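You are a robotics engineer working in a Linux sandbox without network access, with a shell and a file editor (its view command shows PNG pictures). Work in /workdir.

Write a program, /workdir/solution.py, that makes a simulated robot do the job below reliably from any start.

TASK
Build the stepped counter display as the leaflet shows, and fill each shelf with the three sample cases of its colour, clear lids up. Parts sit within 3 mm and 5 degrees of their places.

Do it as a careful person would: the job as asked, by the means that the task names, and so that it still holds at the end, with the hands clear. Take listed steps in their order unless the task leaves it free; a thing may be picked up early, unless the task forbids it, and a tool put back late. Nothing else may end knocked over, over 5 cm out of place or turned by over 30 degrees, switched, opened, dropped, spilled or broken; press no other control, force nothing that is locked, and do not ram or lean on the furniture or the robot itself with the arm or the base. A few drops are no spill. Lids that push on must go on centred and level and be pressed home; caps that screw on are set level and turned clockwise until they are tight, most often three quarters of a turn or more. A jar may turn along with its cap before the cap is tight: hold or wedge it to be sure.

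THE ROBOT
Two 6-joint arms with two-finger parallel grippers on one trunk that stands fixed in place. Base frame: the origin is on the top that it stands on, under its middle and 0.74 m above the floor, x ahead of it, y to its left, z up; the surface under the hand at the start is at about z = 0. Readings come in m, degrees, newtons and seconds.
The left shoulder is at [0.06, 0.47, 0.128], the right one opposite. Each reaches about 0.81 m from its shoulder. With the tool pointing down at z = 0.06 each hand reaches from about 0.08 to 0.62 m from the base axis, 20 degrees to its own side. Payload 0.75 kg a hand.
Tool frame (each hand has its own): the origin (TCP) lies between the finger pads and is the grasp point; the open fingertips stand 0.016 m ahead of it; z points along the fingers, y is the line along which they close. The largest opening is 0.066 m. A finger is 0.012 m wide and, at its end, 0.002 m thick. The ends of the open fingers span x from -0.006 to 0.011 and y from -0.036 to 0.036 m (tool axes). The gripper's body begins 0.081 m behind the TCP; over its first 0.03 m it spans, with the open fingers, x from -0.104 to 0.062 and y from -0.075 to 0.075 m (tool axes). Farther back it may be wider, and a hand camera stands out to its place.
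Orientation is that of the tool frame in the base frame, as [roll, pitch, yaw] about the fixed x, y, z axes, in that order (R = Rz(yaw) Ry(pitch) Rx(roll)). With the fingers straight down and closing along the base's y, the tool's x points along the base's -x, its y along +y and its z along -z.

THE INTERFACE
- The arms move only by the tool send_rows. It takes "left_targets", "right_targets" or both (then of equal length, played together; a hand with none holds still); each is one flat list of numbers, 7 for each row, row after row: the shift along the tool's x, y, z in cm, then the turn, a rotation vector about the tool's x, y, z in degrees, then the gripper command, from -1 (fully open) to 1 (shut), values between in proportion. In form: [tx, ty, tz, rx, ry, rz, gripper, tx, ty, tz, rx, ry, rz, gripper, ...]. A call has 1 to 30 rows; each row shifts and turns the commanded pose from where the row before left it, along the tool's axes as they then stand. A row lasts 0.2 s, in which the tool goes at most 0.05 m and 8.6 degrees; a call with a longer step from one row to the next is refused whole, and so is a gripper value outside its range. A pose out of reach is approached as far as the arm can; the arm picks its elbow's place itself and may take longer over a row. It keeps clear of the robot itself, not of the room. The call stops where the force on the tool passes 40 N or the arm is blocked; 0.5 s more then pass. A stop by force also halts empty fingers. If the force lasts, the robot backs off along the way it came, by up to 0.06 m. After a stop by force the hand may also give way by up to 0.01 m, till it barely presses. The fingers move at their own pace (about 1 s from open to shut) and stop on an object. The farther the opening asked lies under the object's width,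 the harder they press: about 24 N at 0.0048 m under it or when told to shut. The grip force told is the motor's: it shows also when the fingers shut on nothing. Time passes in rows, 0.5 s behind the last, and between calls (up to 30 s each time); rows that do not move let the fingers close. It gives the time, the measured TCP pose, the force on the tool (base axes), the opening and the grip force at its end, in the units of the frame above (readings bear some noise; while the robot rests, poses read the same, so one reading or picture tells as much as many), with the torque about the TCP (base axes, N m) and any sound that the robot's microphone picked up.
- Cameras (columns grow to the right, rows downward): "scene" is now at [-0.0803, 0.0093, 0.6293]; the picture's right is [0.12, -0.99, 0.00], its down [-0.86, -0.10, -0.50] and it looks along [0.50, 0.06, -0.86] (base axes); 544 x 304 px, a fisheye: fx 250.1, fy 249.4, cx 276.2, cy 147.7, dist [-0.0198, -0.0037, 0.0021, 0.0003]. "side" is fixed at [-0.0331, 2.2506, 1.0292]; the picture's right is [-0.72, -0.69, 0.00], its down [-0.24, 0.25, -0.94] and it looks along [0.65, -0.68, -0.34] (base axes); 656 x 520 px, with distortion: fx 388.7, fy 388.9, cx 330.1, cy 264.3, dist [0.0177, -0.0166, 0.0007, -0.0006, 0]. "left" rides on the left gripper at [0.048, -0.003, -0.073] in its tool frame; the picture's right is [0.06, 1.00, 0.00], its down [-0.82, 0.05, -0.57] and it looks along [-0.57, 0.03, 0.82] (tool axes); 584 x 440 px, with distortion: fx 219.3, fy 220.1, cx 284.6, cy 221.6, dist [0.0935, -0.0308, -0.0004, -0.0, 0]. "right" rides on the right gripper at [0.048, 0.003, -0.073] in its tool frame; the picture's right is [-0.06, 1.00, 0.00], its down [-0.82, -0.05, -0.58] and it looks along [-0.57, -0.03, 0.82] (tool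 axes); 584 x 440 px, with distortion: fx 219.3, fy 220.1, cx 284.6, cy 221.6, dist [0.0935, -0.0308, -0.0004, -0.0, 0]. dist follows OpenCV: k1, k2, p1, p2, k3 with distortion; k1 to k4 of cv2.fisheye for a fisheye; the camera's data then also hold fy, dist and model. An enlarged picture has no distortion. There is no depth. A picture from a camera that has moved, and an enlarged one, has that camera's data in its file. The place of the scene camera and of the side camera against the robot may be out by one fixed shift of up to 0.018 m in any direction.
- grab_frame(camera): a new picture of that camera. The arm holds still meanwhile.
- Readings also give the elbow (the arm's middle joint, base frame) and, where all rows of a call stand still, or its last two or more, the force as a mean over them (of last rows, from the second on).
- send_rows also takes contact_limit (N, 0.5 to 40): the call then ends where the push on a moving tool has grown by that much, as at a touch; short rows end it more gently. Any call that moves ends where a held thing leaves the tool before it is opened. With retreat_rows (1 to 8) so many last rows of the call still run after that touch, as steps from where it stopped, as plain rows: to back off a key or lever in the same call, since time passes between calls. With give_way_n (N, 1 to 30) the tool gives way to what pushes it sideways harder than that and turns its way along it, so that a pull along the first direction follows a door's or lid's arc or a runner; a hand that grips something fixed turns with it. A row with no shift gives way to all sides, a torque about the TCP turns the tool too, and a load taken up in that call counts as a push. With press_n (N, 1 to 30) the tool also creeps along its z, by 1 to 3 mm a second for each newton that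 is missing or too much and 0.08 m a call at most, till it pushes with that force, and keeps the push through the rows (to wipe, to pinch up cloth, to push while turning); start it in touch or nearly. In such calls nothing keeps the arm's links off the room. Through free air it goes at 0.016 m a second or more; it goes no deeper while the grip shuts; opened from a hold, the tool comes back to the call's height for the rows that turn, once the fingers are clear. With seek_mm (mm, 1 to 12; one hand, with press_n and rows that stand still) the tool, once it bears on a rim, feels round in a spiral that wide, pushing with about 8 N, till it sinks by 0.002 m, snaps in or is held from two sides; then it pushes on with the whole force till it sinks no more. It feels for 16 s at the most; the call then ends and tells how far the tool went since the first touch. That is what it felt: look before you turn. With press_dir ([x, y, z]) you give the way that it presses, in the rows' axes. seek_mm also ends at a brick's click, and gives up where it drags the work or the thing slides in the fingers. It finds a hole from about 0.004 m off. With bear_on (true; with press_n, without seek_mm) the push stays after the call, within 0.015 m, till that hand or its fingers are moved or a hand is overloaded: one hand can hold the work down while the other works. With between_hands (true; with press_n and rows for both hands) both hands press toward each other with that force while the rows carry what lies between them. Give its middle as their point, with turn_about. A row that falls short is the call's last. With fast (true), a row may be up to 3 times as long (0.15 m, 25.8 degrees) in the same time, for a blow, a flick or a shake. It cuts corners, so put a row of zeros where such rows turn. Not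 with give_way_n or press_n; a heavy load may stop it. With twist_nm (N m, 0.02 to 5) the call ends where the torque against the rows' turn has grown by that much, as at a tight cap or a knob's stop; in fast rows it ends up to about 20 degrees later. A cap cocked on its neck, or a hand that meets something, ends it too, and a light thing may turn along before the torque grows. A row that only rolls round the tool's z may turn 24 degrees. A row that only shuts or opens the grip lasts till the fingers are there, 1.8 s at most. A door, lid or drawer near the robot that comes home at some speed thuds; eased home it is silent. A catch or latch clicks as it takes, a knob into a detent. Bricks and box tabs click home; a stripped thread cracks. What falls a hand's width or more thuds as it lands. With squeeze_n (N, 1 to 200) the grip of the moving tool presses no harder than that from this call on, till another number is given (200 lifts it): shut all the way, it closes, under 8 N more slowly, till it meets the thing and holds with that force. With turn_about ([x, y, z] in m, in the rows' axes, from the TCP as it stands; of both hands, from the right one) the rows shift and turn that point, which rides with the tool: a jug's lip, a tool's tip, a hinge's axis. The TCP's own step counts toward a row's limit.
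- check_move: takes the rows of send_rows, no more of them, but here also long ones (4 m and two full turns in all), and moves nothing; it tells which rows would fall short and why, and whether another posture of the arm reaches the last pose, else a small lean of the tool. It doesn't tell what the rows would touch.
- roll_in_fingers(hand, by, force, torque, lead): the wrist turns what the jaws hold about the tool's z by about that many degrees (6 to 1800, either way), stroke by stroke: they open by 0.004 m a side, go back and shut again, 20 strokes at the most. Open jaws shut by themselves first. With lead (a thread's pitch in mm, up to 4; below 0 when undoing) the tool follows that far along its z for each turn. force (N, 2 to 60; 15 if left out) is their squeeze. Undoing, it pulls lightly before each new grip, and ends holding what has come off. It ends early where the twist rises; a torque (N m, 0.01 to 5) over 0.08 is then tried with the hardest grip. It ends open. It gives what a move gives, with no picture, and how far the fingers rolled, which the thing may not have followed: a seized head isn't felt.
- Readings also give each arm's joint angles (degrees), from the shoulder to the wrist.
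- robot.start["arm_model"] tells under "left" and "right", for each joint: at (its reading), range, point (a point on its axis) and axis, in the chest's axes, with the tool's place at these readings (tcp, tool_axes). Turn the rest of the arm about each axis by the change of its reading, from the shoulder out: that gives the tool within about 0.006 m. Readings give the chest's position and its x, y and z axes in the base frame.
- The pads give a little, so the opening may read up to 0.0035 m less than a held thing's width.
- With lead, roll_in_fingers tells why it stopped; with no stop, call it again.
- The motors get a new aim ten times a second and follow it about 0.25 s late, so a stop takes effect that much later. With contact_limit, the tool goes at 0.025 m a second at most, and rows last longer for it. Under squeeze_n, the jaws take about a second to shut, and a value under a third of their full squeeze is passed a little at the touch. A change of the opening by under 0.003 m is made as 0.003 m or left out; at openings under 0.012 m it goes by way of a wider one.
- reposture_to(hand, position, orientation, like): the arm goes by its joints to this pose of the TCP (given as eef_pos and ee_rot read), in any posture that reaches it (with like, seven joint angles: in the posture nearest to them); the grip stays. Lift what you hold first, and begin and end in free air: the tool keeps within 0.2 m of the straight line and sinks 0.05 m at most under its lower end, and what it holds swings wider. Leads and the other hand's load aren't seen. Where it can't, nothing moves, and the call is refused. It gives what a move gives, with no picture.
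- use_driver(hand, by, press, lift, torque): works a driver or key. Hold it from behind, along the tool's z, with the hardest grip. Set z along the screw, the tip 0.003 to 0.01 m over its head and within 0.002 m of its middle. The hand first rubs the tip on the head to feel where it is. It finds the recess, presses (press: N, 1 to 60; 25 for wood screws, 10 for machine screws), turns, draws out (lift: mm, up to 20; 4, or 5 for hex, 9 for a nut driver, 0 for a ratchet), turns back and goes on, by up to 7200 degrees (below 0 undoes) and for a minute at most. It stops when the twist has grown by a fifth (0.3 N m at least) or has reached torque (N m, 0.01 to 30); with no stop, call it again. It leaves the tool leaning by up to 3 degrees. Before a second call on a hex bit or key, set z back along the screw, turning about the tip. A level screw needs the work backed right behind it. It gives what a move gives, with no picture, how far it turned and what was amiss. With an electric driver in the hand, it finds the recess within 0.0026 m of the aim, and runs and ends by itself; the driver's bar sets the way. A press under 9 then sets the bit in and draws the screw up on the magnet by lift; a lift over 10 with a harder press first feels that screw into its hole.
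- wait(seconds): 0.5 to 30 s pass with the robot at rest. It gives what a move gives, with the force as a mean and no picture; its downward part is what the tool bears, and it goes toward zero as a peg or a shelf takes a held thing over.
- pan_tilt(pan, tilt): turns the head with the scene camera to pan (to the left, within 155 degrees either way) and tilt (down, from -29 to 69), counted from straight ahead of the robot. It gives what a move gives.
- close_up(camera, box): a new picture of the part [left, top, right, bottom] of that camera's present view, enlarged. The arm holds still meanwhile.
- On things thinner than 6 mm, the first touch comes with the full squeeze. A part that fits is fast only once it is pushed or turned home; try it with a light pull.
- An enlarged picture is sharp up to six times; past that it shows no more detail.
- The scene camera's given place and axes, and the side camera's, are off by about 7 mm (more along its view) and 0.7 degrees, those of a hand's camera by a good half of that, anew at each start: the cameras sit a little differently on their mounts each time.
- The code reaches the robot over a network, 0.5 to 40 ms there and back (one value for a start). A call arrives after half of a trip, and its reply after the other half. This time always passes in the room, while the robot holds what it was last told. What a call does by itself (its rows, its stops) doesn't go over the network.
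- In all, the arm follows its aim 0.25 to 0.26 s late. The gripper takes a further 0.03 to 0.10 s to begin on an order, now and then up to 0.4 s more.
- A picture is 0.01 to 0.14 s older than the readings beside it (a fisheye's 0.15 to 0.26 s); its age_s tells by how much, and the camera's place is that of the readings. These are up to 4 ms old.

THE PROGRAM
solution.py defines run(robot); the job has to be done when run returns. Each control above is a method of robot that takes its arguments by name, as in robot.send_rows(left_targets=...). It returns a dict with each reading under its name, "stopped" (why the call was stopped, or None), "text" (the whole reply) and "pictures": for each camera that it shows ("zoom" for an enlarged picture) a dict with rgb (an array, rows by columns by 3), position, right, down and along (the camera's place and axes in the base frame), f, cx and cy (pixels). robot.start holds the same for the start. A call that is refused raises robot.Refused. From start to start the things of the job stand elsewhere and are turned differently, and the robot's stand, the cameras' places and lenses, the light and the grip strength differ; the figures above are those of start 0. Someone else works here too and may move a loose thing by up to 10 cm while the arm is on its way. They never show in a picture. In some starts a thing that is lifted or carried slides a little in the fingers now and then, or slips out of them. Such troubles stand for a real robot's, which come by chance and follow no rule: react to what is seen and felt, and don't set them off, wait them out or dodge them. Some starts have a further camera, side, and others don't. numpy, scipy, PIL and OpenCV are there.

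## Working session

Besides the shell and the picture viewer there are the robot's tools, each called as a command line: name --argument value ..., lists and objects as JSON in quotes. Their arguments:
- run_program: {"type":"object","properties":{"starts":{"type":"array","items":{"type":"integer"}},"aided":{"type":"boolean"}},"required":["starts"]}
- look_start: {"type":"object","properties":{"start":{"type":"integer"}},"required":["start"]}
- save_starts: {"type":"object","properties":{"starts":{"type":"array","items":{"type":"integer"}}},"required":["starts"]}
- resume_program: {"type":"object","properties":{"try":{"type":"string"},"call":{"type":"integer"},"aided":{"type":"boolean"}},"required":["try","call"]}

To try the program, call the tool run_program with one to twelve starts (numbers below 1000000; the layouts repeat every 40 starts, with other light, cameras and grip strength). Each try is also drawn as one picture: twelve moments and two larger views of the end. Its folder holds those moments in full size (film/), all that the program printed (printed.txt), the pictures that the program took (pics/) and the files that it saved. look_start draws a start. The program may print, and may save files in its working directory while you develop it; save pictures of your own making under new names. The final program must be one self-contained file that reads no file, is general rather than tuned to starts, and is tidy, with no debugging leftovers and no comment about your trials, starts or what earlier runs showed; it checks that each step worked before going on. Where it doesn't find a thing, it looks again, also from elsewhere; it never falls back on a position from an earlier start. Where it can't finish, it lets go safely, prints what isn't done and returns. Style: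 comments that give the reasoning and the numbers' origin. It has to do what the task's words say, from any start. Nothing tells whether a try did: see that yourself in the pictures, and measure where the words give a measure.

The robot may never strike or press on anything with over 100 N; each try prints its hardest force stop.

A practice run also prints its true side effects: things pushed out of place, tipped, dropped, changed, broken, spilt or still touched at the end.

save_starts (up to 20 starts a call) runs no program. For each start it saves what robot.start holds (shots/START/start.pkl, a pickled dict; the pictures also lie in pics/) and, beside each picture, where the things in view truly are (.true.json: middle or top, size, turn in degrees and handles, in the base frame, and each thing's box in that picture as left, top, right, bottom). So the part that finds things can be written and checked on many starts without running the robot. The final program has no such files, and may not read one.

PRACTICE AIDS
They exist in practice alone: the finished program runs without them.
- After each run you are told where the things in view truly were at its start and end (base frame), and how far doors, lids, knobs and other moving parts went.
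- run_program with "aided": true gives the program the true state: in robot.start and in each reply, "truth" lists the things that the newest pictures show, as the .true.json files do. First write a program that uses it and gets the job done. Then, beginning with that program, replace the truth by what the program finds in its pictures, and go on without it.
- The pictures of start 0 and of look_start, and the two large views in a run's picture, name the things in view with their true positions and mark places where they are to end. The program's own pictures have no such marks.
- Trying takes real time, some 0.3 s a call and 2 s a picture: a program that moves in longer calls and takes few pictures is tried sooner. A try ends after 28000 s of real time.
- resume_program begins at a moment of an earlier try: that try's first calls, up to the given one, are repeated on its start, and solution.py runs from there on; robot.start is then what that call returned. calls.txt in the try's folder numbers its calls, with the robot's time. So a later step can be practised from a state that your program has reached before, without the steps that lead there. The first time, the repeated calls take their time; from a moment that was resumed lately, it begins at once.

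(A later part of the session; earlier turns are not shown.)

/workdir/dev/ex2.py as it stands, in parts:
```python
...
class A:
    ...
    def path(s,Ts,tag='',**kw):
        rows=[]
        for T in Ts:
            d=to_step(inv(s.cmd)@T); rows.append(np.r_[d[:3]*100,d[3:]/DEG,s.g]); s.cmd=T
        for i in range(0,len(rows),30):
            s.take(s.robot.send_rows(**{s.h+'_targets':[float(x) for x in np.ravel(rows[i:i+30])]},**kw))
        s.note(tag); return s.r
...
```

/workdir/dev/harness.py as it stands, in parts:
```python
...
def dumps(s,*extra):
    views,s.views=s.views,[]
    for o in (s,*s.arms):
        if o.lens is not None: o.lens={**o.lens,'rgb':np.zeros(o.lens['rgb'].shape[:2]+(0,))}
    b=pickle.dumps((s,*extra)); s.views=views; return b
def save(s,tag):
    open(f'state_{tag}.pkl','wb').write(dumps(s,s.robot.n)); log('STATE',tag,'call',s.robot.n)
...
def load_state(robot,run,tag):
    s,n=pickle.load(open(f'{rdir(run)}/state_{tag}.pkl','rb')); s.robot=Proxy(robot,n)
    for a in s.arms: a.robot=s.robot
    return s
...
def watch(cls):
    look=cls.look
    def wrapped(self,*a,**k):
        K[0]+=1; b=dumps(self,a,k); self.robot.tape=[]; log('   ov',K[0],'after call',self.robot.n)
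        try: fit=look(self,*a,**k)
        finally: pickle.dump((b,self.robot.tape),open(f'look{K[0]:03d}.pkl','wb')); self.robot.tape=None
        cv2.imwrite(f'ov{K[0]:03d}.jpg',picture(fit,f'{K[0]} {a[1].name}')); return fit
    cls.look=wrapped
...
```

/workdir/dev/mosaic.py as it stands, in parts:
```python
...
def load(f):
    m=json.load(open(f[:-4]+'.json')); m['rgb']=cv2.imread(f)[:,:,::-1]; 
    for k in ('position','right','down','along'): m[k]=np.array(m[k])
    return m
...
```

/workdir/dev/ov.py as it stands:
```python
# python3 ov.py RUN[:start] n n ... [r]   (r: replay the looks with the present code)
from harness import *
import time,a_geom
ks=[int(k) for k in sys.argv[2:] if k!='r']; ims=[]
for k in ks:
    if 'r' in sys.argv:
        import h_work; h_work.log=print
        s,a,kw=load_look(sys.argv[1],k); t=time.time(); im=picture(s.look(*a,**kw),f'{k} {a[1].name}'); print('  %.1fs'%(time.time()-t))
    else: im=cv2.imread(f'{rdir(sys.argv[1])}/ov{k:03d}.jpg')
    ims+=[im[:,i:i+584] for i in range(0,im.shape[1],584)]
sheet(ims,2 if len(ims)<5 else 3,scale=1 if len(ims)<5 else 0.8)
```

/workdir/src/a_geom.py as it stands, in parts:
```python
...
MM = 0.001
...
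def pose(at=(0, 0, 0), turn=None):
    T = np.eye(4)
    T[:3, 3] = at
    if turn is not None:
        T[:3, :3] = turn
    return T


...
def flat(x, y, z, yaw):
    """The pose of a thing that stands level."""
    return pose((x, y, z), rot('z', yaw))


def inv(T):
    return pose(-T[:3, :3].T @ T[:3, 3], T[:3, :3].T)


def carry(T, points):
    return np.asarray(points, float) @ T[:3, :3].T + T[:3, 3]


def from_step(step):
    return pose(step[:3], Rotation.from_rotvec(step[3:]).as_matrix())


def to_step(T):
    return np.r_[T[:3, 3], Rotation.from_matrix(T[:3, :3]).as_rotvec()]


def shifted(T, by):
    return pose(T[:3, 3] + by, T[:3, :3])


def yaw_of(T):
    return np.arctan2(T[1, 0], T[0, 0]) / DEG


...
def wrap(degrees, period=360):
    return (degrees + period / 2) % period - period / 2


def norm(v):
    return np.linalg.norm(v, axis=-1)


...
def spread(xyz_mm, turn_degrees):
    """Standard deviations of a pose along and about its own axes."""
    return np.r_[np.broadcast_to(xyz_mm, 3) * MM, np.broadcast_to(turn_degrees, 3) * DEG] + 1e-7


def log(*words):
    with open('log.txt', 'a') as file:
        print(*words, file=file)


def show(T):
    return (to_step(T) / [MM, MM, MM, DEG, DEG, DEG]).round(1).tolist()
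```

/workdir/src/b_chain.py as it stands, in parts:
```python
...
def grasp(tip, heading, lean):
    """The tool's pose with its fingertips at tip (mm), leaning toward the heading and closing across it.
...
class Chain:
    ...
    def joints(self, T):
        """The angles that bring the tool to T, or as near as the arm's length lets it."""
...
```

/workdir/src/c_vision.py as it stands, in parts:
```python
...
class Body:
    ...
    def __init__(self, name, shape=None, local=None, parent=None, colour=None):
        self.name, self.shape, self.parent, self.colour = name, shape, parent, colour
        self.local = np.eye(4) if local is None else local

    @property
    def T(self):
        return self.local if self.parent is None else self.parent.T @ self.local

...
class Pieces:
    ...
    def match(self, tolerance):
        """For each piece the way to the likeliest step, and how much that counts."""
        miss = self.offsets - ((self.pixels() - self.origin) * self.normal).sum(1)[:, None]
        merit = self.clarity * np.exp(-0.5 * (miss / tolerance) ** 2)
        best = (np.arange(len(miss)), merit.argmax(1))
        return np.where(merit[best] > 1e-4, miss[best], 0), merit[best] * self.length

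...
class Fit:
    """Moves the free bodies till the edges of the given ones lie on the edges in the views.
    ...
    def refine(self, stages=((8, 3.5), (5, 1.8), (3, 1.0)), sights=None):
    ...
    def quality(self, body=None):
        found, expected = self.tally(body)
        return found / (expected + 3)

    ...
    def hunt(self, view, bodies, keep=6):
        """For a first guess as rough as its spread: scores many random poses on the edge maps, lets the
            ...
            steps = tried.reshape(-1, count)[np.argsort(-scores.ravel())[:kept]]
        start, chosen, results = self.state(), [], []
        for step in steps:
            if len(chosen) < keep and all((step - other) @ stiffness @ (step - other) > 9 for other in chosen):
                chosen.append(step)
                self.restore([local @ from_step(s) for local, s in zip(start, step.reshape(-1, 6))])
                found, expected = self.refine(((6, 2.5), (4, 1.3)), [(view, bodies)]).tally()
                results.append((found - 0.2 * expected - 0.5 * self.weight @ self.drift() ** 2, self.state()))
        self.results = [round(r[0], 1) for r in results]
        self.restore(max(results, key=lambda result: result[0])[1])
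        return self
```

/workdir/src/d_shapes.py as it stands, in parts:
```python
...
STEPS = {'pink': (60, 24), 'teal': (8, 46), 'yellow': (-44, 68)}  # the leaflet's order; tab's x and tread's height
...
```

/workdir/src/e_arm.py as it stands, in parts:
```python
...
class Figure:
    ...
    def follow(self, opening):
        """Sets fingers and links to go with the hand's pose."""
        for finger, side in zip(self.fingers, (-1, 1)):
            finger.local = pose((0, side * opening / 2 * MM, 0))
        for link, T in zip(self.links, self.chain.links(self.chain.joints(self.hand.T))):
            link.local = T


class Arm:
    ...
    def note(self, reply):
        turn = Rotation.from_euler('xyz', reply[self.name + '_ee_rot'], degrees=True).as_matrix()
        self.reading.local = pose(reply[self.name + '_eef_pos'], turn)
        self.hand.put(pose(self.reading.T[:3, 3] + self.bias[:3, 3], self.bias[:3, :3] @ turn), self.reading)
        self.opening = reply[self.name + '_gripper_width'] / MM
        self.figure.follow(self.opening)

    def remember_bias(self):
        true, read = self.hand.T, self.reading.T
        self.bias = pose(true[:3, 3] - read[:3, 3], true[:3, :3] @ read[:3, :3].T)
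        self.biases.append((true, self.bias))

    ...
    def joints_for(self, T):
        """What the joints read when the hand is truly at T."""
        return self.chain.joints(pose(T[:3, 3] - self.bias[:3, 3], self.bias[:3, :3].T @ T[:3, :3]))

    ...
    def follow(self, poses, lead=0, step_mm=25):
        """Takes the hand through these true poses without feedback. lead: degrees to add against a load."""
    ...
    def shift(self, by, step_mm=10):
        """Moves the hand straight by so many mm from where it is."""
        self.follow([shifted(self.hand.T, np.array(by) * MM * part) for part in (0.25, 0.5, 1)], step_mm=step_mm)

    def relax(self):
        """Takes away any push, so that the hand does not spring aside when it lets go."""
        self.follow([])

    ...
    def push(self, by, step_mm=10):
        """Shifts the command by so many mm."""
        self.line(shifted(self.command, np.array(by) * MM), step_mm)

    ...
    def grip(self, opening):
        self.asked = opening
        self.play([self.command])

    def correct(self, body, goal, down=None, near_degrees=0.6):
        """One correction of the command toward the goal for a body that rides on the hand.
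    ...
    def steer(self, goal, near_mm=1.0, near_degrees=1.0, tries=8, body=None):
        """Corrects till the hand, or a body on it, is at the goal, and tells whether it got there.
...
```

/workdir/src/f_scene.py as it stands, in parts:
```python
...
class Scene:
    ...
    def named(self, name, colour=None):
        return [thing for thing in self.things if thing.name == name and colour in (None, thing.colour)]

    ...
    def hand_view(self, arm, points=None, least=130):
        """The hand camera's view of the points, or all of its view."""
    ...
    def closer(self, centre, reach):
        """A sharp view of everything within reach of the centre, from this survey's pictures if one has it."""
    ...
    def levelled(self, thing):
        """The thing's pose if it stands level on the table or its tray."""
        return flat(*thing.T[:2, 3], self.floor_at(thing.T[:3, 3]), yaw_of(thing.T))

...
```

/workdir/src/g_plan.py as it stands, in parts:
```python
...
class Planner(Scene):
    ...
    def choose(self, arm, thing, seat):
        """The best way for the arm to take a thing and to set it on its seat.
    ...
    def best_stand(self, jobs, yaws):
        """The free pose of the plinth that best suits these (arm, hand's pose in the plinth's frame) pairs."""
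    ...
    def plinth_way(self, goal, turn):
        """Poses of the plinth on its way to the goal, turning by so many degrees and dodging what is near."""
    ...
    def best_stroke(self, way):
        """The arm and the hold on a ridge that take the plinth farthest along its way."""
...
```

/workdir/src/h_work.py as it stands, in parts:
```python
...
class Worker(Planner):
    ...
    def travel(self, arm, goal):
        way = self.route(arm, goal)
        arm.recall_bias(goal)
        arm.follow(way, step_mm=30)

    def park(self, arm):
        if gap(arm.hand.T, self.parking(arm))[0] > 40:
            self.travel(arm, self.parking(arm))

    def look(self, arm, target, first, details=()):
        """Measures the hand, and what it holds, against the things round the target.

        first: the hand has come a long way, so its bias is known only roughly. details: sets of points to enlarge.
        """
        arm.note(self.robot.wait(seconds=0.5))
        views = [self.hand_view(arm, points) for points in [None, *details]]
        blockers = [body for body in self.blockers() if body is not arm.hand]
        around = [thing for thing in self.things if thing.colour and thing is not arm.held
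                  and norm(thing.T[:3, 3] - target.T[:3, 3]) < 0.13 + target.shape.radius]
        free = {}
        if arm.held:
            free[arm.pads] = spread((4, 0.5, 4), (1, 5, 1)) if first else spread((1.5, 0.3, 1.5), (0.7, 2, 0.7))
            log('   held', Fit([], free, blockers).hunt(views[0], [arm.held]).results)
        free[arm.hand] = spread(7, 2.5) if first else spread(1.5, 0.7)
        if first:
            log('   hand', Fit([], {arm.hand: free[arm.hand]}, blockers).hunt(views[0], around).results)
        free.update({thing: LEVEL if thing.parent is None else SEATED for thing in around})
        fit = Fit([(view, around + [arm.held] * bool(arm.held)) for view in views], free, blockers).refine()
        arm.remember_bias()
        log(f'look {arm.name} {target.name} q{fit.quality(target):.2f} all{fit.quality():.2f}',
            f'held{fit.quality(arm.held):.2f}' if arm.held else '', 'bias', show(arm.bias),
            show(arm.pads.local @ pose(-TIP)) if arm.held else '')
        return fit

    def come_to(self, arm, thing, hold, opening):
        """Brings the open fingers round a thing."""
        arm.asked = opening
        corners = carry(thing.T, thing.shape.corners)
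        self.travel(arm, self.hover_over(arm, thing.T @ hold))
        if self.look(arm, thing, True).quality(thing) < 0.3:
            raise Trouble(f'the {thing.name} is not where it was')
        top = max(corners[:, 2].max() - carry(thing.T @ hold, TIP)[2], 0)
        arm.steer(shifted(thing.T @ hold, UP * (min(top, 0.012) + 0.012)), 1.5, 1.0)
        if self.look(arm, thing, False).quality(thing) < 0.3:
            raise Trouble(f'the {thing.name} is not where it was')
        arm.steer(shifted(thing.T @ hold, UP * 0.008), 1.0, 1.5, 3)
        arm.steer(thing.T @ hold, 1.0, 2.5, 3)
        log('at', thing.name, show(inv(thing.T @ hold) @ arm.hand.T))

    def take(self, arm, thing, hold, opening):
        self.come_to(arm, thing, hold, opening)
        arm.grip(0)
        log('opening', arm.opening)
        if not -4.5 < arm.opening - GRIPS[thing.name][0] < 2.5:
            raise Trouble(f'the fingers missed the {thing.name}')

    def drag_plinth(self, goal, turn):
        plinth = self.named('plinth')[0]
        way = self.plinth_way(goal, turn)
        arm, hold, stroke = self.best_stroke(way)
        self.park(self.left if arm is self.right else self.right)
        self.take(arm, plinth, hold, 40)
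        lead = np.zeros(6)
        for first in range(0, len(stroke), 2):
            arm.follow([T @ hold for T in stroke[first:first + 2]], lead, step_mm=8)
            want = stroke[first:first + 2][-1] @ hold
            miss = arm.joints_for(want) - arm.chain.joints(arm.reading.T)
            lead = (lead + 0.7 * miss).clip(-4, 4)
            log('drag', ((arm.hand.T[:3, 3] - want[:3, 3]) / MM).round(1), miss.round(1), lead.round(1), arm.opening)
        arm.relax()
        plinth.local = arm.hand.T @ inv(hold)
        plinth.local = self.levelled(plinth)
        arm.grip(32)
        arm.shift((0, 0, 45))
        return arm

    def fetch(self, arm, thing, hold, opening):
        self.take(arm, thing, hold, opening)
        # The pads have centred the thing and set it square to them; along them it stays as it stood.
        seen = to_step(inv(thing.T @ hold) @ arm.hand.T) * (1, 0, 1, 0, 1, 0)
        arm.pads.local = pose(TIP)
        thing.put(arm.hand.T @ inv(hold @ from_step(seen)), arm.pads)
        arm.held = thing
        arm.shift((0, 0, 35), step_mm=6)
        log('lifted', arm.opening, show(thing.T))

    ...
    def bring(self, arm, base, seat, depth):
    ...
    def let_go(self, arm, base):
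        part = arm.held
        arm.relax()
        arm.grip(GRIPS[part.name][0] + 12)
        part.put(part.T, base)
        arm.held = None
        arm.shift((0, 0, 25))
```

View /workdir/dev/v/t.png

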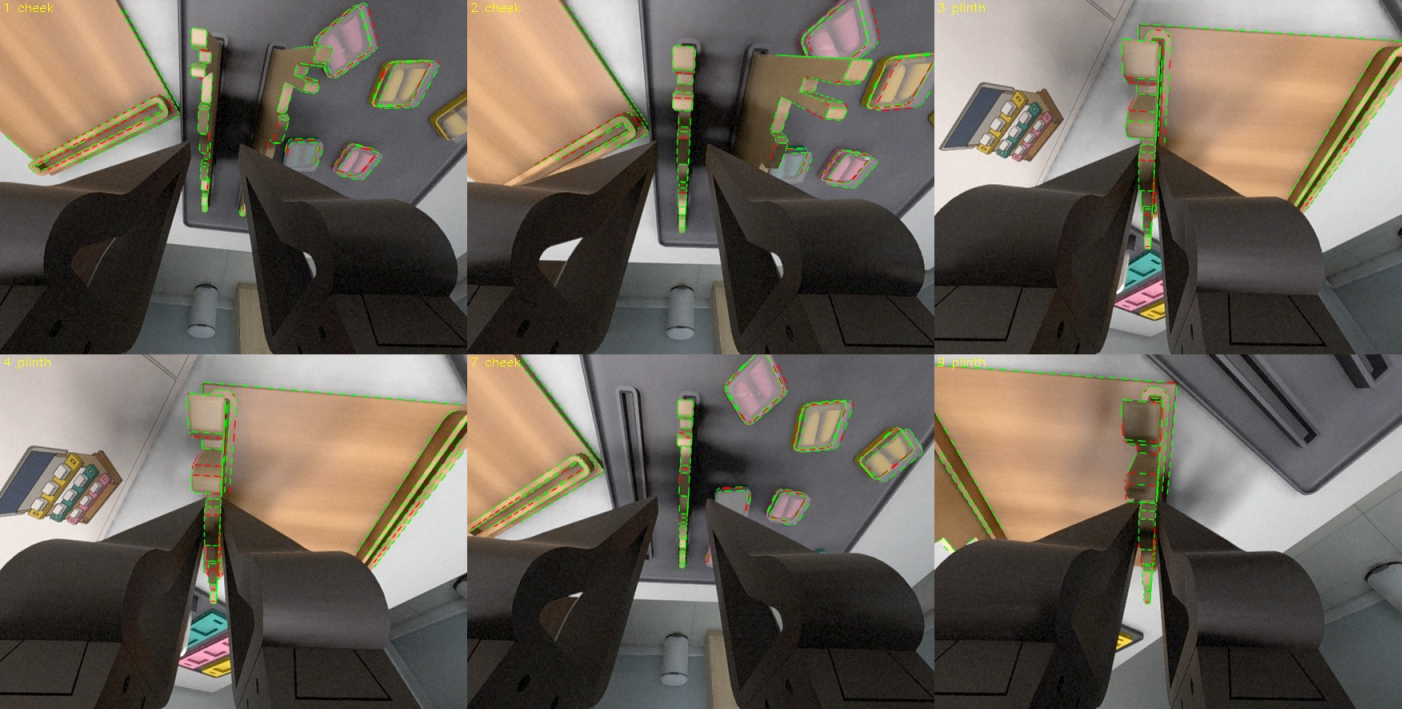

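```bash
cd /workdir && python3 - <<'E'
p='/workdir/src/c_vision.py'; t=open(p).read()
t=t.replace("self.results = [round(r[0], 1) for r in results]","self.results = [round(float(r[0])) for r in results]")
t=t.replace("""        self.local = np.eye(4) if local is None else local
""","""        self.local = np.eye(4) if local is None else local
        self.seat = None  # a part's true place on its parent, once it is fitted
""")
open(p,'w').write(t)
p='/workdir/src/h_work.py'; t=open(p).read()
a=t.index("    def look("); b=t.index("    def come_to(")
t=t[:a]+'''    def look(self, arm, target, first=False, details=()):
        """Measures the hand, and what it holds, against the things round the target.

        first: the hand has come a long way, so its bias is known only roughly. details: sets of points to enlarge.
        """
        arm.note(self.robot.wait(seconds=0.5))
        blockers = [body for body in self.blockers() if body is not arm.hand]
        around = [thing for thing in self.things if thing.colour and thing is not arm.held
                  and norm(thing.T[:3, 3] - target.T[:3, 3]) < 0.13 + target.shape.radius]
        # What is certain is set right before each fit, so that small errors cannot add up.
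        for thing in around:
            thing.local = self.levelled(thing) if thing.parent is None else thing.seat
        views, free = [self.hand_view(arm)], {}
        if arm.held:
            arm.pads.local = from_step(to_step(arm.pads.local) * (1, 0, 1, 0, 1, 0))
            free[arm.pads] = spread((4, 0.25, 4), (0.4, 5, 0.4)) if first else spread((2, 0.25, 2), (0.4, 3, 0.4))
        free[arm.hand] = spread(7, 2.5) if first else spread(2, 0.8)
        free.update({thing: LEVEL if thing.parent is None else SEATED for thing in around})
        fit = Fit([], free, blockers)
        found = [Fit([], {node: free[node]}, blockers).hunt(views[0], bodies).results
                 for node, bodies in ((arm.hand, around), (arm.pads, [arm.held])) if node in free]
        views += [self.hand_view(arm, carry(target.T, points)) for points in details]
        fit.sights = [(view, around + [arm.held] * bool(arm.held)) for view in views]
        fit.refine()
        arm.remember_bias()
        log(f'look {arm.name} {target.name} q{fit.quality(target):.2f} all{fit.quality():.2f}', found,
            f'held{fit.quality(arm.held):.2f}' if arm.held else '', 'bias', show(arm.bias),
            show(arm.pads.local @ pose(-TIP)) if arm.held else '')
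        return fit

'''+t[b:]
a=t.index("    def drag_plinth("); b=t.index("    def fetch(")
t=t[:a]+'''    def drag(self, arm, hold, stroke):
        """Slides the plinth through these poses, holding it by a ridge."""
        plinth = self.named('plinth')[0]
        self.park(self.left if arm is self.right else self.right)
        self.take(arm, plinth, hold, 40)
        lead = np.zeros(6)
        for first in range(0, len(stroke), 2):
            hands = [T @ hold for T in stroke[first:first + 2]]
            arm.follow(hands, lead, step_mm=8)
            # The soft joints trail under the plinth's friction; the next move leads by as much.
            lead = (lead + 0.7 * (arm.joints_for(hands[-1]) - arm.chain.joints(arm.reading.T))).clip(-4, 4)
            log('  drag', show(inv(hands[-1]) @ arm.hand.T), lead.round(1), arm.opening)
        arm.relax()
        plinth.local = arm.hand.T @ inv(hold)
        plinth.local = self.levelled(plinth)
        arm.grip(36)
        arm.shift((0, 0, 30))

    def move_plinth(self, goal, period):
        plinth = self.named('plinth')[0]
        for _ in range(5):
            turn = wrap(yaw_of(goal) - yaw_of(plinth.T), period)
            if abs(turn) < 5 and norm(goal[:3, 3] - plinth.T[:3, 3]) < 0.008:
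                break
            way = self.plinth_way(goal, turn)
            arm, hold, stroke = self.best_stroke(way)
            log('stroke', arm.name, show(hold), len(stroke), len(way))
            self.drag(arm, hold, stroke)

'''+t[b:]
open(p,'w').write(t)
E
cat > solution.py <<'E'
import sys; sys.path.insert(0,'/workdir/dev')
from harness import *
from h_work import *
watch(Worker)
def seat(k): return pose((0,k*.088,.008))
sh=lambda c:pose((STEPS[c][0]*MM,0,(8+STEPS[c][1])*MM))
@guarded
def run(robot):
    s=load_state(robot,27,'cheeks'); P=s.named('plinth')[0]
    for t in s.things: t.seat=seat(np.sign(t.local[1,3])) if t.name=='cheek' else None
    m,G=s.best_stand([(s.right,sh(c)@grasp((0,0,3.5),-90,25)) for c in ('pink','yellow')]+[(s.left,sh('yellow')@grasp((0,y,15),180,35)) for y in(-54,54)],range(110,171,10))
    log(m,show(G)); s.move_plinth(G,360); log(show(P.T))
    for a in s.arms: s.park(a)
    s.views=[None]; v=s.closer(P.T[:3,3],0.16); log(s.match(P,v,[P.T],0.02),show(P.T)); P.local=s.levelled(P); save(s,'turned')
    b=s.named('shelf','pink')[0]; m,hold,op,T=s.choose(s.right,b,P.T@sh('pink')); log(m,show(hold),op,show(inv(P.T)@T))
    s.fetch(s.right,b,hold,op); save(s,'pink')
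    s.bring(s.right,P,inv(P.T)@T,10); save(s,'pinkdown')
E
```

```text
(no output)
```

resume_program --try "runs/027_start1" --call 139

```text
start 1: the program ran to its end; ended at 267 s after 86 calls; force stops 0; side effects: show shelf pink is still touched; picture: runs/028_start1/film.png
truly, at the start (base frame, m): display plinth middle [0.498, -0.008, 0.011], turned 84.0 degrees; stepped cheek middle [0.48, 0.187, 0.055], turned 90.0 degrees; stepped cheek middle [0.48, 0.235, 0.055], turned 90.0 degrees; display shelf middle [0.508, -0.296, 0.009], turned 80.0 degrees; sample case middle [0.48, 0.345, 0.013], turned 83.0 degrees; sample case middle [0.555, 0.285, 0.013], turned 83.0 degrees; sample case middle [0.384, 0.284, 0.013], turned -45.0 degrees; display shelf middle [0.435, -0.283, 0.009], turned 80.0 degrees; sample case middle [0.563, 0.419, 0.013], turned -130.0 degrees; sample case middle [0.31, 0.346, 0.009], turned 131.0 degrees; sample case middle [0.48, 0.285, 0.013], turned 98.0 degrees; display shelf middle [0.581, -0.31, 0.009], turned 80.0 degrees; sample case middle [0.405, 0.345, 0.013], turned 98.0 degrees; sample case middle [0.423, 0.418, 0.013], turned -31.0 degrees; sample case middle [0.555, 0.345, 0.013], turned 88.0 degrees; header sign middle [0.374, -0.272, 0.042], turned 80.0 degrees
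truly, at the end (base frame, m): display plinth middle [0.408, 0.005, 0.011], turned -128.0 degrees; stepped cheek middle [0.462, 0.075, 0.06], turned -128.0 degrees; stepped cheek middle [0.354, -0.064, 0.06], turned -128.0 degrees; display shelf middle [0.361, 0.042, 0.038], turned -128.0 degrees; sample case middle [0.48, 0.345, 0.013], turned 83.0 degrees; sample case middle [0.555, 0.285, 0.013], turned 83.0 degrees; sample case middle [0.384, 0.284, 0.013], turned -45.0 degrees; display shelf middle [0.435, -0.283, 0.009], turned 80.0 degrees; sample case middle [0.563, 0.419, 0.013], turned -130.0 degrees; sample case middle [0.31, 0.346, 0.009], turned 131.0 degrees; sample case middle [0.48, 0.285, 0.013], turned 98.0 degrees; display shelf middle [0.581, -0.31, 0.009], turned 80.0 degrees; sample case middle [0.405, 0.345, 0.013], turned 98.0 degrees; sample case middle [0.423, 0.418, 0.013], turned -31.0 degrees; sample case middle [0.555, 0.345, 0.013], turned 88.0 degrees; header sign middle [0.374, -0.272, 0.042], turned 80.0 degrees
```

```bash
cd /workdir && ls runs | tail -1; grep -v steer runs/028*/log.txt
```

```text
028_start1
0.6644558028050201 [420.0, 10.0, 0.0, 0.0, 0.0, 140.0]
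stroke right [33.9, -88.0, 28.1, -179.0, 0.0, 18.8] 9 17
   ov 1 after call 141
look right plinth q0.55 all0.59 [[75, 49, 43, 48, 51, 75]]  bias [7.6, 5.7, 0.2, 0.4, 1.1, 0.1] 
   ov 2 after call 147
look right plinth q0.54 all0.67 [[98, 98, 98]]  bias [7.5, 5.2, -1.4, 0.7, 0.8, -0.0] 
at plinth [0.5, 0.3, -0.1, 1.4, -0.2, -0.0]
opening 18.1
  drag [-0.8, 0.3, 1.1, -0.1, 0.0, -2.1] [-0.1 -0.1  0.1 -0.  -0.   1.5] 18.1
  drag [-0.1, 0.9, -0.3, -0.0, -0.1, -0.4] [-0.1 -0.  -0.  -0.1  0.1  1.7] 18.1
  drag [-0.7, 0.6, 0.1, 0.2, -0.1, 0.4] [-0.2 -0.1  0.1  0.1  0.1  1.3] 18.1
  drag [-0.7, -2.0, -0.3, -0.3, -0.0, -0.4] [ 0.  -0.  -0.  -0.1  0.2  1.9] 18.1
  drag [-0.6, -2.5, -0.1, 0.1, -0.1, 0.6] [ 0.1  0.2 -0.5 -0.   0.5  1.6] 18.1
stroke right [30.5, 88.0, 27.5, -180.0, 0.0, 0.0] 8 8
   ov 3 after call 164
look right plinth q0.72 all0.78 [[99, 95, 98, 78, 86, 86]]  bias [9.8, 7.2, -2.3, 1.0, 0.3, -1.0] 
   ov 4 after call 168
look right plinth q0.70 all0.74 [[91]]  bias [9.9, 7.3, -2.1, 1.1, 0.4, -1.1] 
at plinth [0.1, 0.7, -0.4, -0.0, -0.2, 0.4]
opening 18.1
  drag [-1.2, 2.4, -0.1, -0.3, -0.4, -1.8] [-0.1 -0.1  0.2 -0.   0.2  1.2] 18.1
  drag [1.8, 0.9, -0.2, 0.0, 0.0, -0.9] [-0.3 -0.1  0.1 -0.1  0.2  1.7] 18.1
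  drag [-2.6, 0.7, -0.6, 0.0, -0.0, -0.3] [-0.1 -0.2  0.5 -0.   0.   2. ] 18.1
  drag [-0.0, -0.5, -0.8, -0.1, 0.0, -0.3] [-0.1 -0.1  0.3 -0.   0.1  2.3] 18.1
[419.5, 10.3, 0.0, 0.0, 0.0, 140.3]
0.8441855874773998 [413.0, 14.8, -0.1, 0.1, -0.1, 142.2]
STATE turned call 185
0.3234506383174657 [0.0, -25.5, 19.5, -127.3, 127.3, 0.0] 62 [60.0, -0.0, 32.0, 0.0, 0.0, 180.0]
   ov 5 after call 186
look right shelf q0.75 all0.84 [[183]]  bias [6.0, 9.3, -1.4, 0.9, 0.1, -0.1] 
   ov 6 after call 192
look right shelf q0.76 all0.84 [[191]]  bias [5.9, 9.4, -1.5, 0.9, 0.0, -0.1] 
at shelf [0.0, 0.1, -0.9, 0.1, 0.1, -0.4]
opening 47.300000000000004
lifted 47.300000000000004 [515.9, -285.9, 38.5, 0.1, -0.0, 170.1]
STATE pink call 201
   ov 7 after call 203
look right plinth q0.63 all0.69 [[55, 50, 42, 55, 53, 55], [70]] held0.68 bias [3.8, 11.6, -2.5, 0.5, 0.6, 0.2] [0.1, -0.1, 0.1, -0.0, -0.2, 0.3]
   ov 8 after call 208
look right plinth q0.59 all0.69 [[41], [75]] held0.70 bias [4.1, 11.0, -3.3, 0.6, 0.3, 0.0] [0.1, 0.0, 0.0, -0.0, -0.1, 0.3]
  lower [0.4, -0.7, 17.8, 0.2, 0.1, 0.0] 0
  lower [0.1, -0.5, 16.2, 0.1, 0.1, 0.0] 2.1
  lower [-0.1, 1.4, 14.6, 0.5, 0.2, 0.0] 4.2
  lower [0.1, 0.2, 7.3, 0.2, 0.2, 0.0] 0.6
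  lower [0.1, 0.4, 5.6, 0.3, 0.2, 0.0] 1.1
  lower [-0.0, 0.2, 3.8, 0.3, 0.2, 0.0] 1.0
  lower [0.2, -0.3, 0.8, 0.2, 0.2, 0.0] 0
  lower [0.1, -0.0, 0.2, 0.3, 0.2, 0.0] 1.1
  lower [0.0, 0.3, 0.0, 0.5, 0.2, 0.0] 2.6
  lower [0.0, 0.3, 0.0, 0.7, 0.2, 0.0] 4.3
  lower [0.0, 0.4, -0.0, 0.8, 0.3, 0.0] 6.0
  lower [-0.0, 0.7, 0.1, 1.0, 0.3, 0.0] 7.8
   ov 9 after call 223
look right plinth q0.63 all0.67 [[34, 38], [69]] held0.67 bias [3.7, 10.1, -1.1, 0.6, 1.2, 0.2] [0.1, -0.1, -0.1, 0.1, 0.5, 0.3]
seated? [0.3, -0.6, 1.9, -0.2, 0.8, 0.3]
STATE pinkdown call 225
```

```bash
cd /workdir/dev; python3 ov.py 28 1 6 8 9
```

```text
(no output)
```

View /workdir/dev/v/t.png

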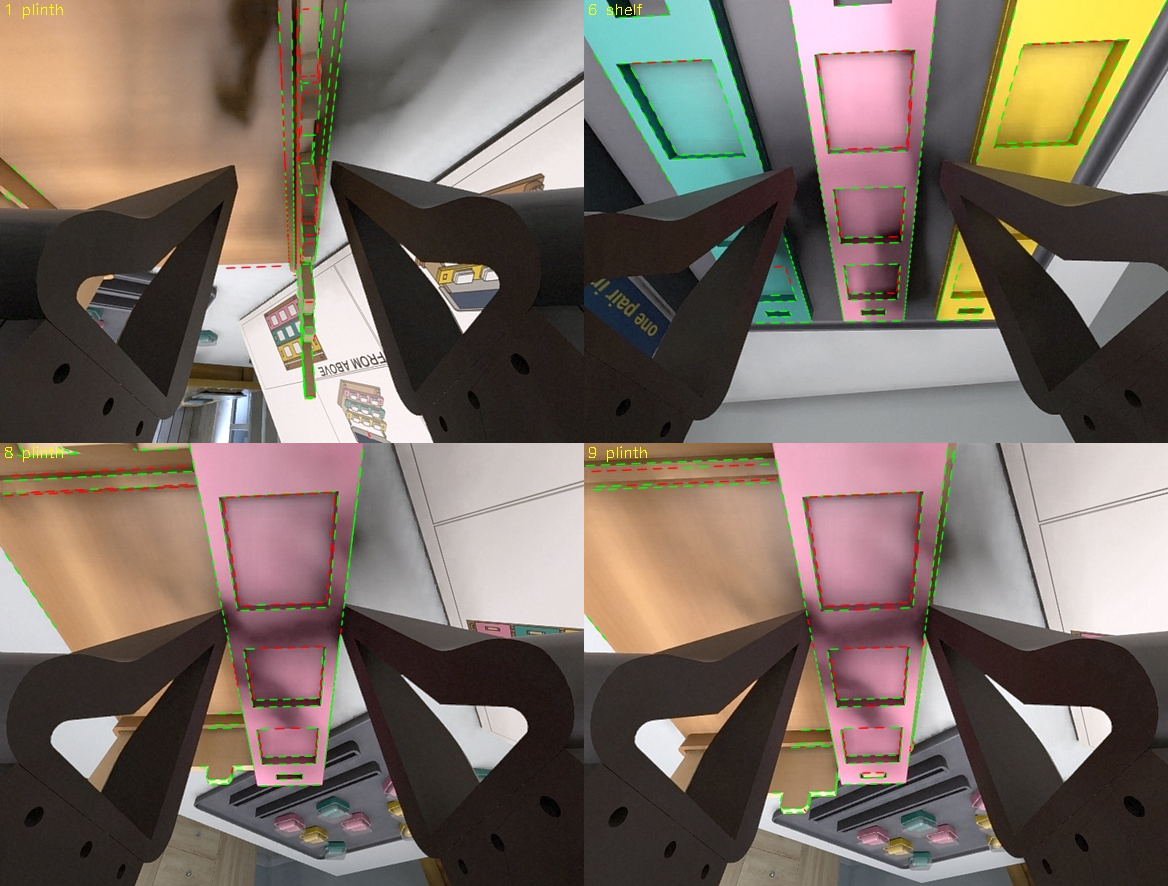

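```bash
cd /workdir && cat > solution.py <<'E'
import sys; sys.path.insert(0,'/workdir/dev')
from harness import *
from h_work import *
import e_arm
watch(Worker)
sh=lambda c:pose((STEPS[c][0]*MM,0,(8+STEPS[c][1])*MM))
def rel(seat,part): return np.array(show(inv(seat)@part.T))
def down(arm,seat,aim,limit=7):
    part,stalled=arm.held,0; tr=[]
    for _ in range(16):
        h=rel(seat,part)[2]; tr.append(tuple(rel(seat,part)[1:3].tolist()))
        if stalled>limit or h<1: break
        d=np.clip(h/4,2,3); arm.correct(part,aim,d,90); stalled=max(0,stalled+d-(h-rel(seat,part)[2])-0.3)
    log('   ',tr)
@guarded
def run(robot):
    s=load_state(robot,28,'pinkdown'); P=s.named('plinth')[0]; arm=s.right; b=arm.held; L=sh('pink')@flat(0,0,0,180)
    for off in (0,1,-1,2,-2,3,-3):
        arm.shift((0,0,26-rel(P.T@L,b)[2]),6); s.look(arm,P); seat=P.T@L; aim=seat@pose((0,off*MM,0))
        arm.steer(shifted(aim,UP*0.019),0.8,0.5,4,body=b); down(arm,seat,aim); log('OFF',off,rel(seat,b))
        if rel(seat,b)[2]>5:
            y=0
            for to in (2,0,-2,-4,0,4,6,0,-6,0):
                arm.push(seat[:3,1]*(to-y)-UP*0.3,1); y=to; log('   sweep',to,rel(seat,b))
                if rel(seat,b)[2]<7: break
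            down(arm,seat,b.T)
        s.look(arm,P); log('   seen',rel(P.T@L,b))
E
```

```text
(no output)
```

resume_program --try "runs/028_start1" --call 225

```text
start 1: the program ran to its end; ended at 426 s after 170 calls; force stops 0; side effects: show shelf pink is still touched; picture: runs/029_start1/film.png
truly, at the start (base frame, m): display plinth middle [0.498, -0.008, 0.011], turned 84.0 degrees; stepped cheek middle [0.48, 0.187, 0.055], turned 90.0 degrees; stepped cheek middle [0.48, 0.235, 0.055], turned 90.0 degrees; display shelf middle [0.508, -0.296, 0.009], turned 80.0 degrees; sample case middle [0.48, 0.345, 0.013], turned 83.0 degrees; sample case middle [0.555, 0.285, 0.013], turned 83.0 degrees; sample case middle [0.384, 0.284, 0.013], turned -45.0 degrees; display shelf middle [0.435, -0.283, 0.009], turned 80.0 degrees; sample case middle [0.563, 0.419, 0.013], turned -130.0 degrees; sample case middle [0.31, 0.346, 0.009], turned 131.0 degrees; sample case middle [0.48, 0.285, 0.013], turned 98.0 degrees; display shelf middle [0.581, -0.31, 0.009], turned 80.0 degrees; sample case middle [0.405, 0.345, 0.013], turned 98.0 degrees; sample case middle [0.423, 0.418, 0.013], turned -31.0 degrees; sample case middle [0.555, 0.345, 0.013], turned 88.0 degrees; header sign middle [0.374, -0.272, 0.042], turned 80.0 degrees
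truly, at the end (base frame, m): display plinth middle [0.408, 0.004, 0.011], turned -128.0 degrees; stepped cheek middle [0.463, 0.075, 0.06], turned -128.0 degrees; stepped cheek middle [0.354, -0.064, 0.06], turned -128.0 degrees; display shelf middle [0.357, 0.039, 0.048], turned -128.0 degrees; sample case middle [0.48, 0.345, 0.013], turned 83.0 degrees; sample case middle [0.555, 0.285, 0.013], turned 83.0 degrees; sample case middle [0.384, 0.284, 0.013], turned -45.0 degrees; display shelf middle [0.435, -0.283, 0.009], turned 80.0 degrees; sample case middle [0.563, 0.419, 0.013], turned -130.0 degrees; sample case middle [0.31, 0.346, 0.009], turned 131.0 degrees; sample case middle [0.48, 0.285, 0.013], turned 98.0 degrees; display shelf middle [0.581, -0.31, 0.009], turned 80.0 degrees; sample case middle [0.405, 0.345, 0.013], turned 98.0 degrees; sample case middle [0.423, 0.418, 0.013], turned -31.0 degrees; sample case middle [0.555, 0.345, 0.013], turned 88.0 degrees; header sign middle [0.374, -0.272, 0.042], turned 80.0 degrees
```

```bash
cd /workdir && ls runs | tail -1; grep -v "steer\|ov " runs/029*/log.txt | cut -c1-220
```

```text
029_start1
look right plinth q0.49 all0.65 [[14, 23, 16, 24, 23, 19], [75]] held0.70 bias [4.7, 10.1, -1.5, 0.2, 1.7, 0.3] [0.1, -0.1, -0.1, 0.1, 0.6, 0.3]
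    [(-0.0, 19.1), (-0.5, 15.9), (-0.0, 14.6), (0.1, 12.8), (0.5, 11.4), (-0.7, 4.8), (-0.4, 4.7), (-0.2, 5.1), (0.9, 5.2), (1.1, 3.9), (0.4, 2.2), (0.7, 2.3)]
OFF 0 [ 0.2  0.7  2.3  0.5  0.1 -0.2]
look right plinth q0.53 all0.65 [[30, 32], [70]] held0.69 bias [4.3, 10.0, -0.5, 0.4, 1.7, 0.3] [-0.2, -0.1, 0.1, 0.2, 1.9, 0.3]
   seen [-0.1  0.2  2.7 -0.7  0.2 -0.2]
look right plinth q0.46 all0.63 [[16, 14], [69]] held0.68 bias [5.0, 10.9, -0.7, -0.2, 2.2, 0.1] [-0.2, -0.0, 0.2, 0.2, 1.9, 0.2]
    [(1.3, 19.0), (0.9, 16.6), (1.4, 16.0), (1.5, 13.0), (0.9, 9.5), (-0.4, 6.1), (-0.2, 6.2), (0.8, 6.5), (1.8, 6.6), (2.1, 6.2), (1.8, 3.5), (0.8, 3.2)]
OFF 1 [-0.5  0.8  3.2  0.7  0.2 -0.2]
look right plinth q0.54 all0.67 [[32, 33], [68]] held0.70 bias [5.1, 11.7, 0.1, -0.0, 2.1, 0.0] [-0.8, -0.1, 0.4, 0.1, 4.1, 0.3]
   seen [-0.8  1.5  3.  -1.2  0.3 -0.4]
look right plinth q0.46 all0.65 [[22, 23, 23], [67]] held0.70 bias [4.7, 12.9, -0.0, -0.3, 1.8, -0.4] [-0.7, -0.1, 0.4, 0.1, 4.1, 0.3]
    [(-0.6, 19.5), (-1.3, 16.9), (-1.8, 14.8), (-0.5, 15.2), (-0.3, 13.5), (-0.2, 13.6)]
OFF -1 [-0.  -0.2 13.6  1.1  0.3 -0.1]
   sweep 2 [-0.  -0.2 13.7  1.1  0.3 -0.1]
   sweep 0 [ 0.  -0.3 13.3  1.2  0.3 -0.1]
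   sweep -2 [ 0.1 -0.4 13.2  1.4  0.4 -0.1]
   sweep -4 [ 0.2 -2.  13.7  1.7  0.4 -0.2]
   sweep 0 [ 0.3 -1.9 16.   1.6  0.4 -0.2]
   sweep 4 [ 0.2  1.7 15.1  1.5  0.4 -0.2]
   sweep 6 [ 0.2  3.9 15.7  1.6  0.4 -0.2]
   sweep 0 [-0.6 -0.2  6.4  1.   0.5 -0.4]
    [(-0.2, 6.4), (-0.6, 5.2), (-0.9, 4.6), (-0.6, 3.9), (-0.2, 3.8), (0.6, 3.9), (0.9, 4.1)]
look right plinth q0.62 all0.72 [[36, 37, 37], [73]] held0.75 bias [5.2, 11.8, -0.8, 0.2, 1.4, 0.0] [-1.5, -0.2, 0.8, 0.1, 7.2, 0.4]
   seen [ 0.8 -0.2  1.9 -0.6  0.6  0.2]
look right plinth q0.56 all0.72 [[20, 35], [70]] held0.73 bias [4.9, 12.0, -1.0, 0.3, 1.3, 0.0] [-1.4, -0.2, 0.9, 0.1, 7.3, 0.4]
    [(0.6, 22.4), (1.4, 18.9), (3.7, 19.2), (3.3, 16.0), (1.5, 10.5), (2.1, 9.7), (2.0, 8.7), (2.4, 7.6), (1.4, 4.4), (1.9, 4.1), (2.4, 2.9), (2.6, 2.8), (2.7, 2.7)]
OFF 2 [-0.4  2.7  2.7  1.   0.   0. ]
look right plinth q0.63 all0.72 [[16, 17, 21, 25, 18], [72]] held0.75 bias [5.5, 11.4, -0.4, 0.7, 1.6, 0.0] [-1.7, -0.2, 1.0, 0.1, 8.7, 0.3]
   seen [ 0.4  2.3  2.6 -0.4  0.5  0.1]
look right plinth q0.52 all0.70 [[17, 12, 9], [72]] held0.74 bias [5.6, 11.3, -1.4, 0.4, 1.4, 0.2] [-1.8, -0.1, 1.0, 0.0, 8.7, 0.3]
    [(-1.6, 20.0), (-1.9, 18.2), (-2.0, 16.2), (-1.6, 15.3), (-2.4, 12.1), (-1.6, 12.3), (-1.6, 12.3)]
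OFF -2 [-0.5 -1.6 12.3  1.2  0.3  0.3]
   sweep 2 [-0.4 -1.5 12.5  1.2  0.3  0.3]
   sweep 0 [-0.4 -1.4 12.5  1.3  0.3  0.2]
   sweep -2 [-0.2 -2.5 12.2  1.4  0.3  0.3]
   sweep -4 [-0.4 -3.8 12.4  1.5  0.3  0.3]
   sweep 0 [-0.5 -3.9 13.3  1.4  0.3  0.2]
   sweep 4 [-1.2  0.5 14.1  1.6  0.3  0.2]
   sweep 6 [-1.2  2.8 13.3  1.6  0.3  0.2]
   sweep 0 [ 0.4 -1.4  5.7  0.8  0.1  0.2]
    [(-1.4, 5.7), (-1.3, 4.1), (-1.5, 2.6), (-1.0, 2.4), (-0.4, 2.4), (-0.3, 2.4), (-0.4, 2.5)]
look right plinth q0.82 all0.81 [[40, 41, 35, 35, 41, 34], [74]] held0.78 bias [5.3, 11.5, -0.9, 0.4, 1.2, 0.0] [-2.2, -0.1, 1.4, 0.1, 11.1, 0.3]
   seen [-0.3 -0.8  1.8 -0.3  0.1 -0.1]
look right plinth q0.76 all0.78 [[24, 24], [72]] held0.76 bias [5.0, 11.6, -1.2, 0.5, 1.1, 0.1] [-2.2, -0.0, 1.5, 0.0, 11.2, 0.2]
    [(5.8, 26.9), (2.0, 18.8), (3.0, 18.5), (2.6, 16.1), (3.0, 15.1), (4.0, 13.3), (5.2, 12.2), (5.5, 12.3)]
OFF 3 [-0.1  5.5 12.3  1.9  0.3  0.1]
   sweep 2 [-0.1  5.7 12.5  2.   0.3  0.1]
   sweep 0 [-0.1  5.5 12.4  2.   0.3  0.1]
   sweep -2 [-0.1  3.6 12.6  2.1  0.4  0.1]
   sweep -4 [-0.1  2.7 12.7  2.3  0.4  0.1]
   sweep 0 [-0.   2.6 12.6  2.1  0.4  0.1]
   sweep 4 [ 0.1  5.8 12.5  1.8  0.3  0.1]
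   sweep 6 [-0.2  7.7 12.4  1.9  0.3  0.1]
   sweep 0 [ 0.1  6.  12.6  2.2  0.3  0.1]
   sweep -6 [ 0.2  2.6 12.7  2.6  0.4  0.1]
   sweep 0 [ 0.3  4.3 12.5  2.4  0.3  0.1]
    [(4.3, 12.5), (4.5, 12.5), (5.5, 12.5), (6.6, 12.5)]
look right plinth q0.76 all0.77 [[18, 17, 18, 17], [68]] held0.75 bias [6.2, 11.8, -2.2, 0.3, 0.9, 0.1] [-2.9, -0.1, 1.8, 0.1, 14.5, 0.3]
   seen [ 1.3  7.7  9.9 -0.2  0.1  0.1]
look right plinth q0.74 all0.76 [[10], [70]] held0.76 bias [6.7, 12.1, -3.1, 0.3, 0.8, 0.1] [-3.0, -0.1, 1.8, 0.1, 14.5, 0.3]
    [(-3.0, 19.4), (-2.5, 18.6), (-3.0, 16.7), (-2.5, 15.8), (-2.7, 14.3), (-3.6, 11.2), (-3.1, 11.2)]
OFF -3 [-0.5 -3.1 11.2  1.1  0.3  0.1]
   sweep 2 [-0.5 -3.1 11.2  1.1  0.3  0.1]
   sweep 0 [-0.6 -2.7 10.6  1.2  0.3  0.1]
   sweep -2 [-0.5 -3.  10.2  1.4  0.3  0.1]
   sweep -4 [-0.3 -5.5 10.6  1.5  0.4  0.1]
   sweep 0 [-0.4 -5.5 11.2  1.4  0.3  0.1]
   sweep 4 [-0.6 -2.2 11.8  1.6  0.3  0.1]
   sweep 6 [-1.  -0.  12.   1.6  0.3  0.1]
   sweep 0 [-0.7 -1.1 10.4  1.6  0.3  0.1]
   sweep -6 [-0.2 -5.7 10.3  1.8  0.4  0.1]
   sweep 0 [-0.2 -5.1 11.1  1.6  0.3  0.1]
    [(-5.1, 11.1), (-4.7, 10.5), (-3.2, 10.6), (-1.9, 10.8), (-1.8, 11.1)]
look right plinth q0.71 all0.72 [[16, 17], [62]] held0.72 bias [4.9, 11.0, -2.7, 0.7, 0.2, 0.0] [-3.5, -0.1, 2.4, 0.0, 17.6, 0.2]
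   seen [-1.3 -4.6  9.9  0.5  0.4  0.2]
```

```bash
cd /workdir && python3 - <<'E'
import json,glob
f=sorted(glob.glob('shots/1/pics/*scene*.true.json')+glob.glob('shots/1/*scene*.true.json'))[0]
d=json.load(open(f)); L=d if isinstance(d,list) else d.get('things',d)
seen=set()
for x in L:
    n=x.get('name')
    if n not in seen: seen.add(n); print(json.dumps(x))
E
cat > solution.py <<'E'
import sys; sys.path.insert(0,'/workdir/dev')
from harness import *
from h_work import *
watch(Worker)
box=lambda c,h:(np.array(c)+np.array(list(product((-1,1),repeat=3)))*h)*MM
@guarded
def run(robot):
    s=load_state(robot,28,'pinkdown'); P=s.named('plinth')[0]; arm=s.right; b=arm.held
    s.let_go(arm,P); b.seat=pose((0.06,0,0.032))@flat(0,0,0,180); arm.asked=66
    for tip,hd,lean in [((40,30,125),-90,25),((20,-20,130),-90,10),((60,-30,110),-130,20),((-10,30,150),-60,20),((60,0,70),-90,25)]:
        s.travel(arm,P.T@grasp(tip,hd,lean))
        s.look(arm,P,True,[box((40,-88,35),40),box((-45,-88,70),45),box((40,88,35),40),box((-45,88,70),45)])
    s.park(arm); arm=s.left
    for tip,hd,lean in [((60,0,120),180,30),((30,40,130),180,15),((60,-50,120),200,30),((90,60,100),160,25)]:
        s.travel(arm,P.T@grasp(tip,hd,lean))
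        s.look(arm,P,True,[box((40,-88,35),40),box((-45,-88,70),45),box((40,88,35),40),box((-45,88,70),45)])
    s.park(arm); save(s,'pinkon')
E
```

```text
{"name": "display plinth", "centre": [0.498, -0.008, 0.011], "size": [0.206, 0.192, 0.021], "yaw": 84.0, "tilt": 0, "foot_top_z": [0.0, 0.021], "box": [244, 53, 311, 101]}
{"name": "stepped cheek", "centre": [0.48, 0.187, 0.055], "size": [0.006, 0.172, 0.102], "yaw": 90.0, "tilt": 0, "foot_top_z": [0.004, 0.106], "box": [210, 57, 226, 98]}
{"name": "display shelf", "centre": [0.508, -0.296, 0.009], "size": [0.2, 0.048, 0.01], "yaw": 80.0, "tilt": 0, "foot_top_z": [0.004, 0.014], "box": [333, 65, 388, 89]}
{"name": "sample case", "centre": [0.48, 0.345, 0.013], "size": [0.035, 0.035, 0.018], "yaw": 83.0, "tilt": 0, "foot_top_z": [0.004, 0.022], "box": [172, 75, 185, 86]}
{"name": "header sign", "centre": [0.374, -0.272, 0.042], "size": [0.2, 0.004, 0.075], "yaw": 80.0, "tilt": 0, "foot_top_z": [0.004, 0.079], "box": [332, 87, 398, 111]}
```

resume_program --try "runs/028_start1" --call 225 --aided true

```text
start 1: the program ran to its end; ended at 326 s after 68 calls; force stops 0; side effects: none; picture: runs/030_start1/film.png
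truly, at the start (base frame, m): display plinth middle [0.498, -0.008, 0.011], turned 84.0 degrees; stepped cheek middle [0.48, 0.187, 0.055], turned 90.0 degrees; stepped cheek middle [0.48, 0.235, 0.055], turned 90.0 degrees; display shelf middle [0.508, -0.296, 0.009], turned 80.0 degrees; sample case middle [0.48, 0.345, 0.013], turned 83.0 degrees; sample case middle [0.555, 0.285, 0.013], turned 83.0 degrees; sample case middle [0.384, 0.284, 0.013], turned -45.0 degrees; display shelf middle [0.435, -0.283, 0.009], turned 80.0 degrees; sample case middle [0.563, 0.419, 0.013], turned -130.0 degrees; sample case middle [0.31, 0.346, 0.009], turned 131.0 degrees; sample case middle [0.48, 0.285, 0.013], turned 98.0 degrees; display shelf middle [0.581, -0.31, 0.009], turned 80.0 degrees; sample case middle [0.405, 0.345, 0.013], turned 98.0 degrees; sample case middle [0.423, 0.418, 0.013], turned -31.0 degrees; sample case middle [0.555, 0.345, 0.013], turned 88.0 degrees; header sign middle [0.374, -0.272, 0.042], turned 80.0 degrees
truly, at the end (base frame, m): display plinth middle [0.408, 0.005, 0.011], turned -128.0 degrees; stepped cheek middle [0.462, 0.074, 0.06], turned -128.0 degrees; stepped cheek middle [0.354, -0.065, 0.06], turned -128.0 degrees; display shelf middle [0.361, 0.042, 0.038], turned -128.0 degrees; sample case middle [0.48, 0.345, 0.013], turned 83.0 degrees; sample case middle [0.555, 0.285, 0.013], turned 83.0 degrees; sample case middle [0.384, 0.284, 0.013], turned -45.0 degrees; display shelf middle [0.435, -0.283, 0.009], turned 80.0 degrees; sample case middle [0.563, 0.419, 0.013], turned -130.0 degrees; sample case middle [0.31, 0.346, 0.009], turned 131.0 degrees; sample case middle [0.48, 0.285, 0.013], turned 98.0 degrees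; display shelf middle [0.581, -0.31, 0.009], turned 80.0 degrees; sample case middle [0.405, 0.345, 0.013], turned 98.0 degrees; sample case middle [0.423, 0.418, 0.013], turned -31.0 degrees; sample case middle [0.555, 0.345, 0.013], turned 88.0 degrees; header sign middle [0.374, -0.272, 0.042], turned 80.0 degrees
```

```bash
cd /workdir && ls runs | tail -1; grep -v "steer\|ov " runs/030*/log.txt | cut -c1-220; cd dev; python3 ov.py 30 2
```

```text
030_start1
look right plinth q0.81 all0.78 [[84, 84]]  bias [4.6, 11.9, -0.8, 0.5, 0.6, -0.0] 
look right plinth q0.78 all0.80 [[93]]  bias [4.6, 11.7, -1.9, 0.7, 0.6, 0.5] 
look right plinth q0.70 all0.76 [[122, 124]]  bias [4.7, 10.6, -3.3, 0.4, 0.5, 0.5] 
look right plinth q0.80 all0.87 [[110]]  bias [3.7, 12.2, -0.6, 0.8, 0.5, 0.1] 
look right plinth q0.85 all0.75 [[77, 76]]  bias [4.6, 11.3, -2.1, 0.5, 0.4, -0.1] 
look left plinth q0.72 all0.78 [[160]]  bias [7.2, 13.1, -0.7, -2.5, 2.2, 3.0] 
look left plinth q0.63 all0.74 [[132]]  bias [5.7, 11.6, -0.1, -2.3, 2.0, 2.4] 
look left plinth q0.73 all0.77 [[147]]  bias [6.6, 14.1, -1.8, -2.6, 2.0, 3.0] 
look left plinth q0.72 all0.79 [[180]]  bias [6.7, 11.1, 0.5, -2.0, 2.4, 3.2] 
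STATE pinkon call 293
```

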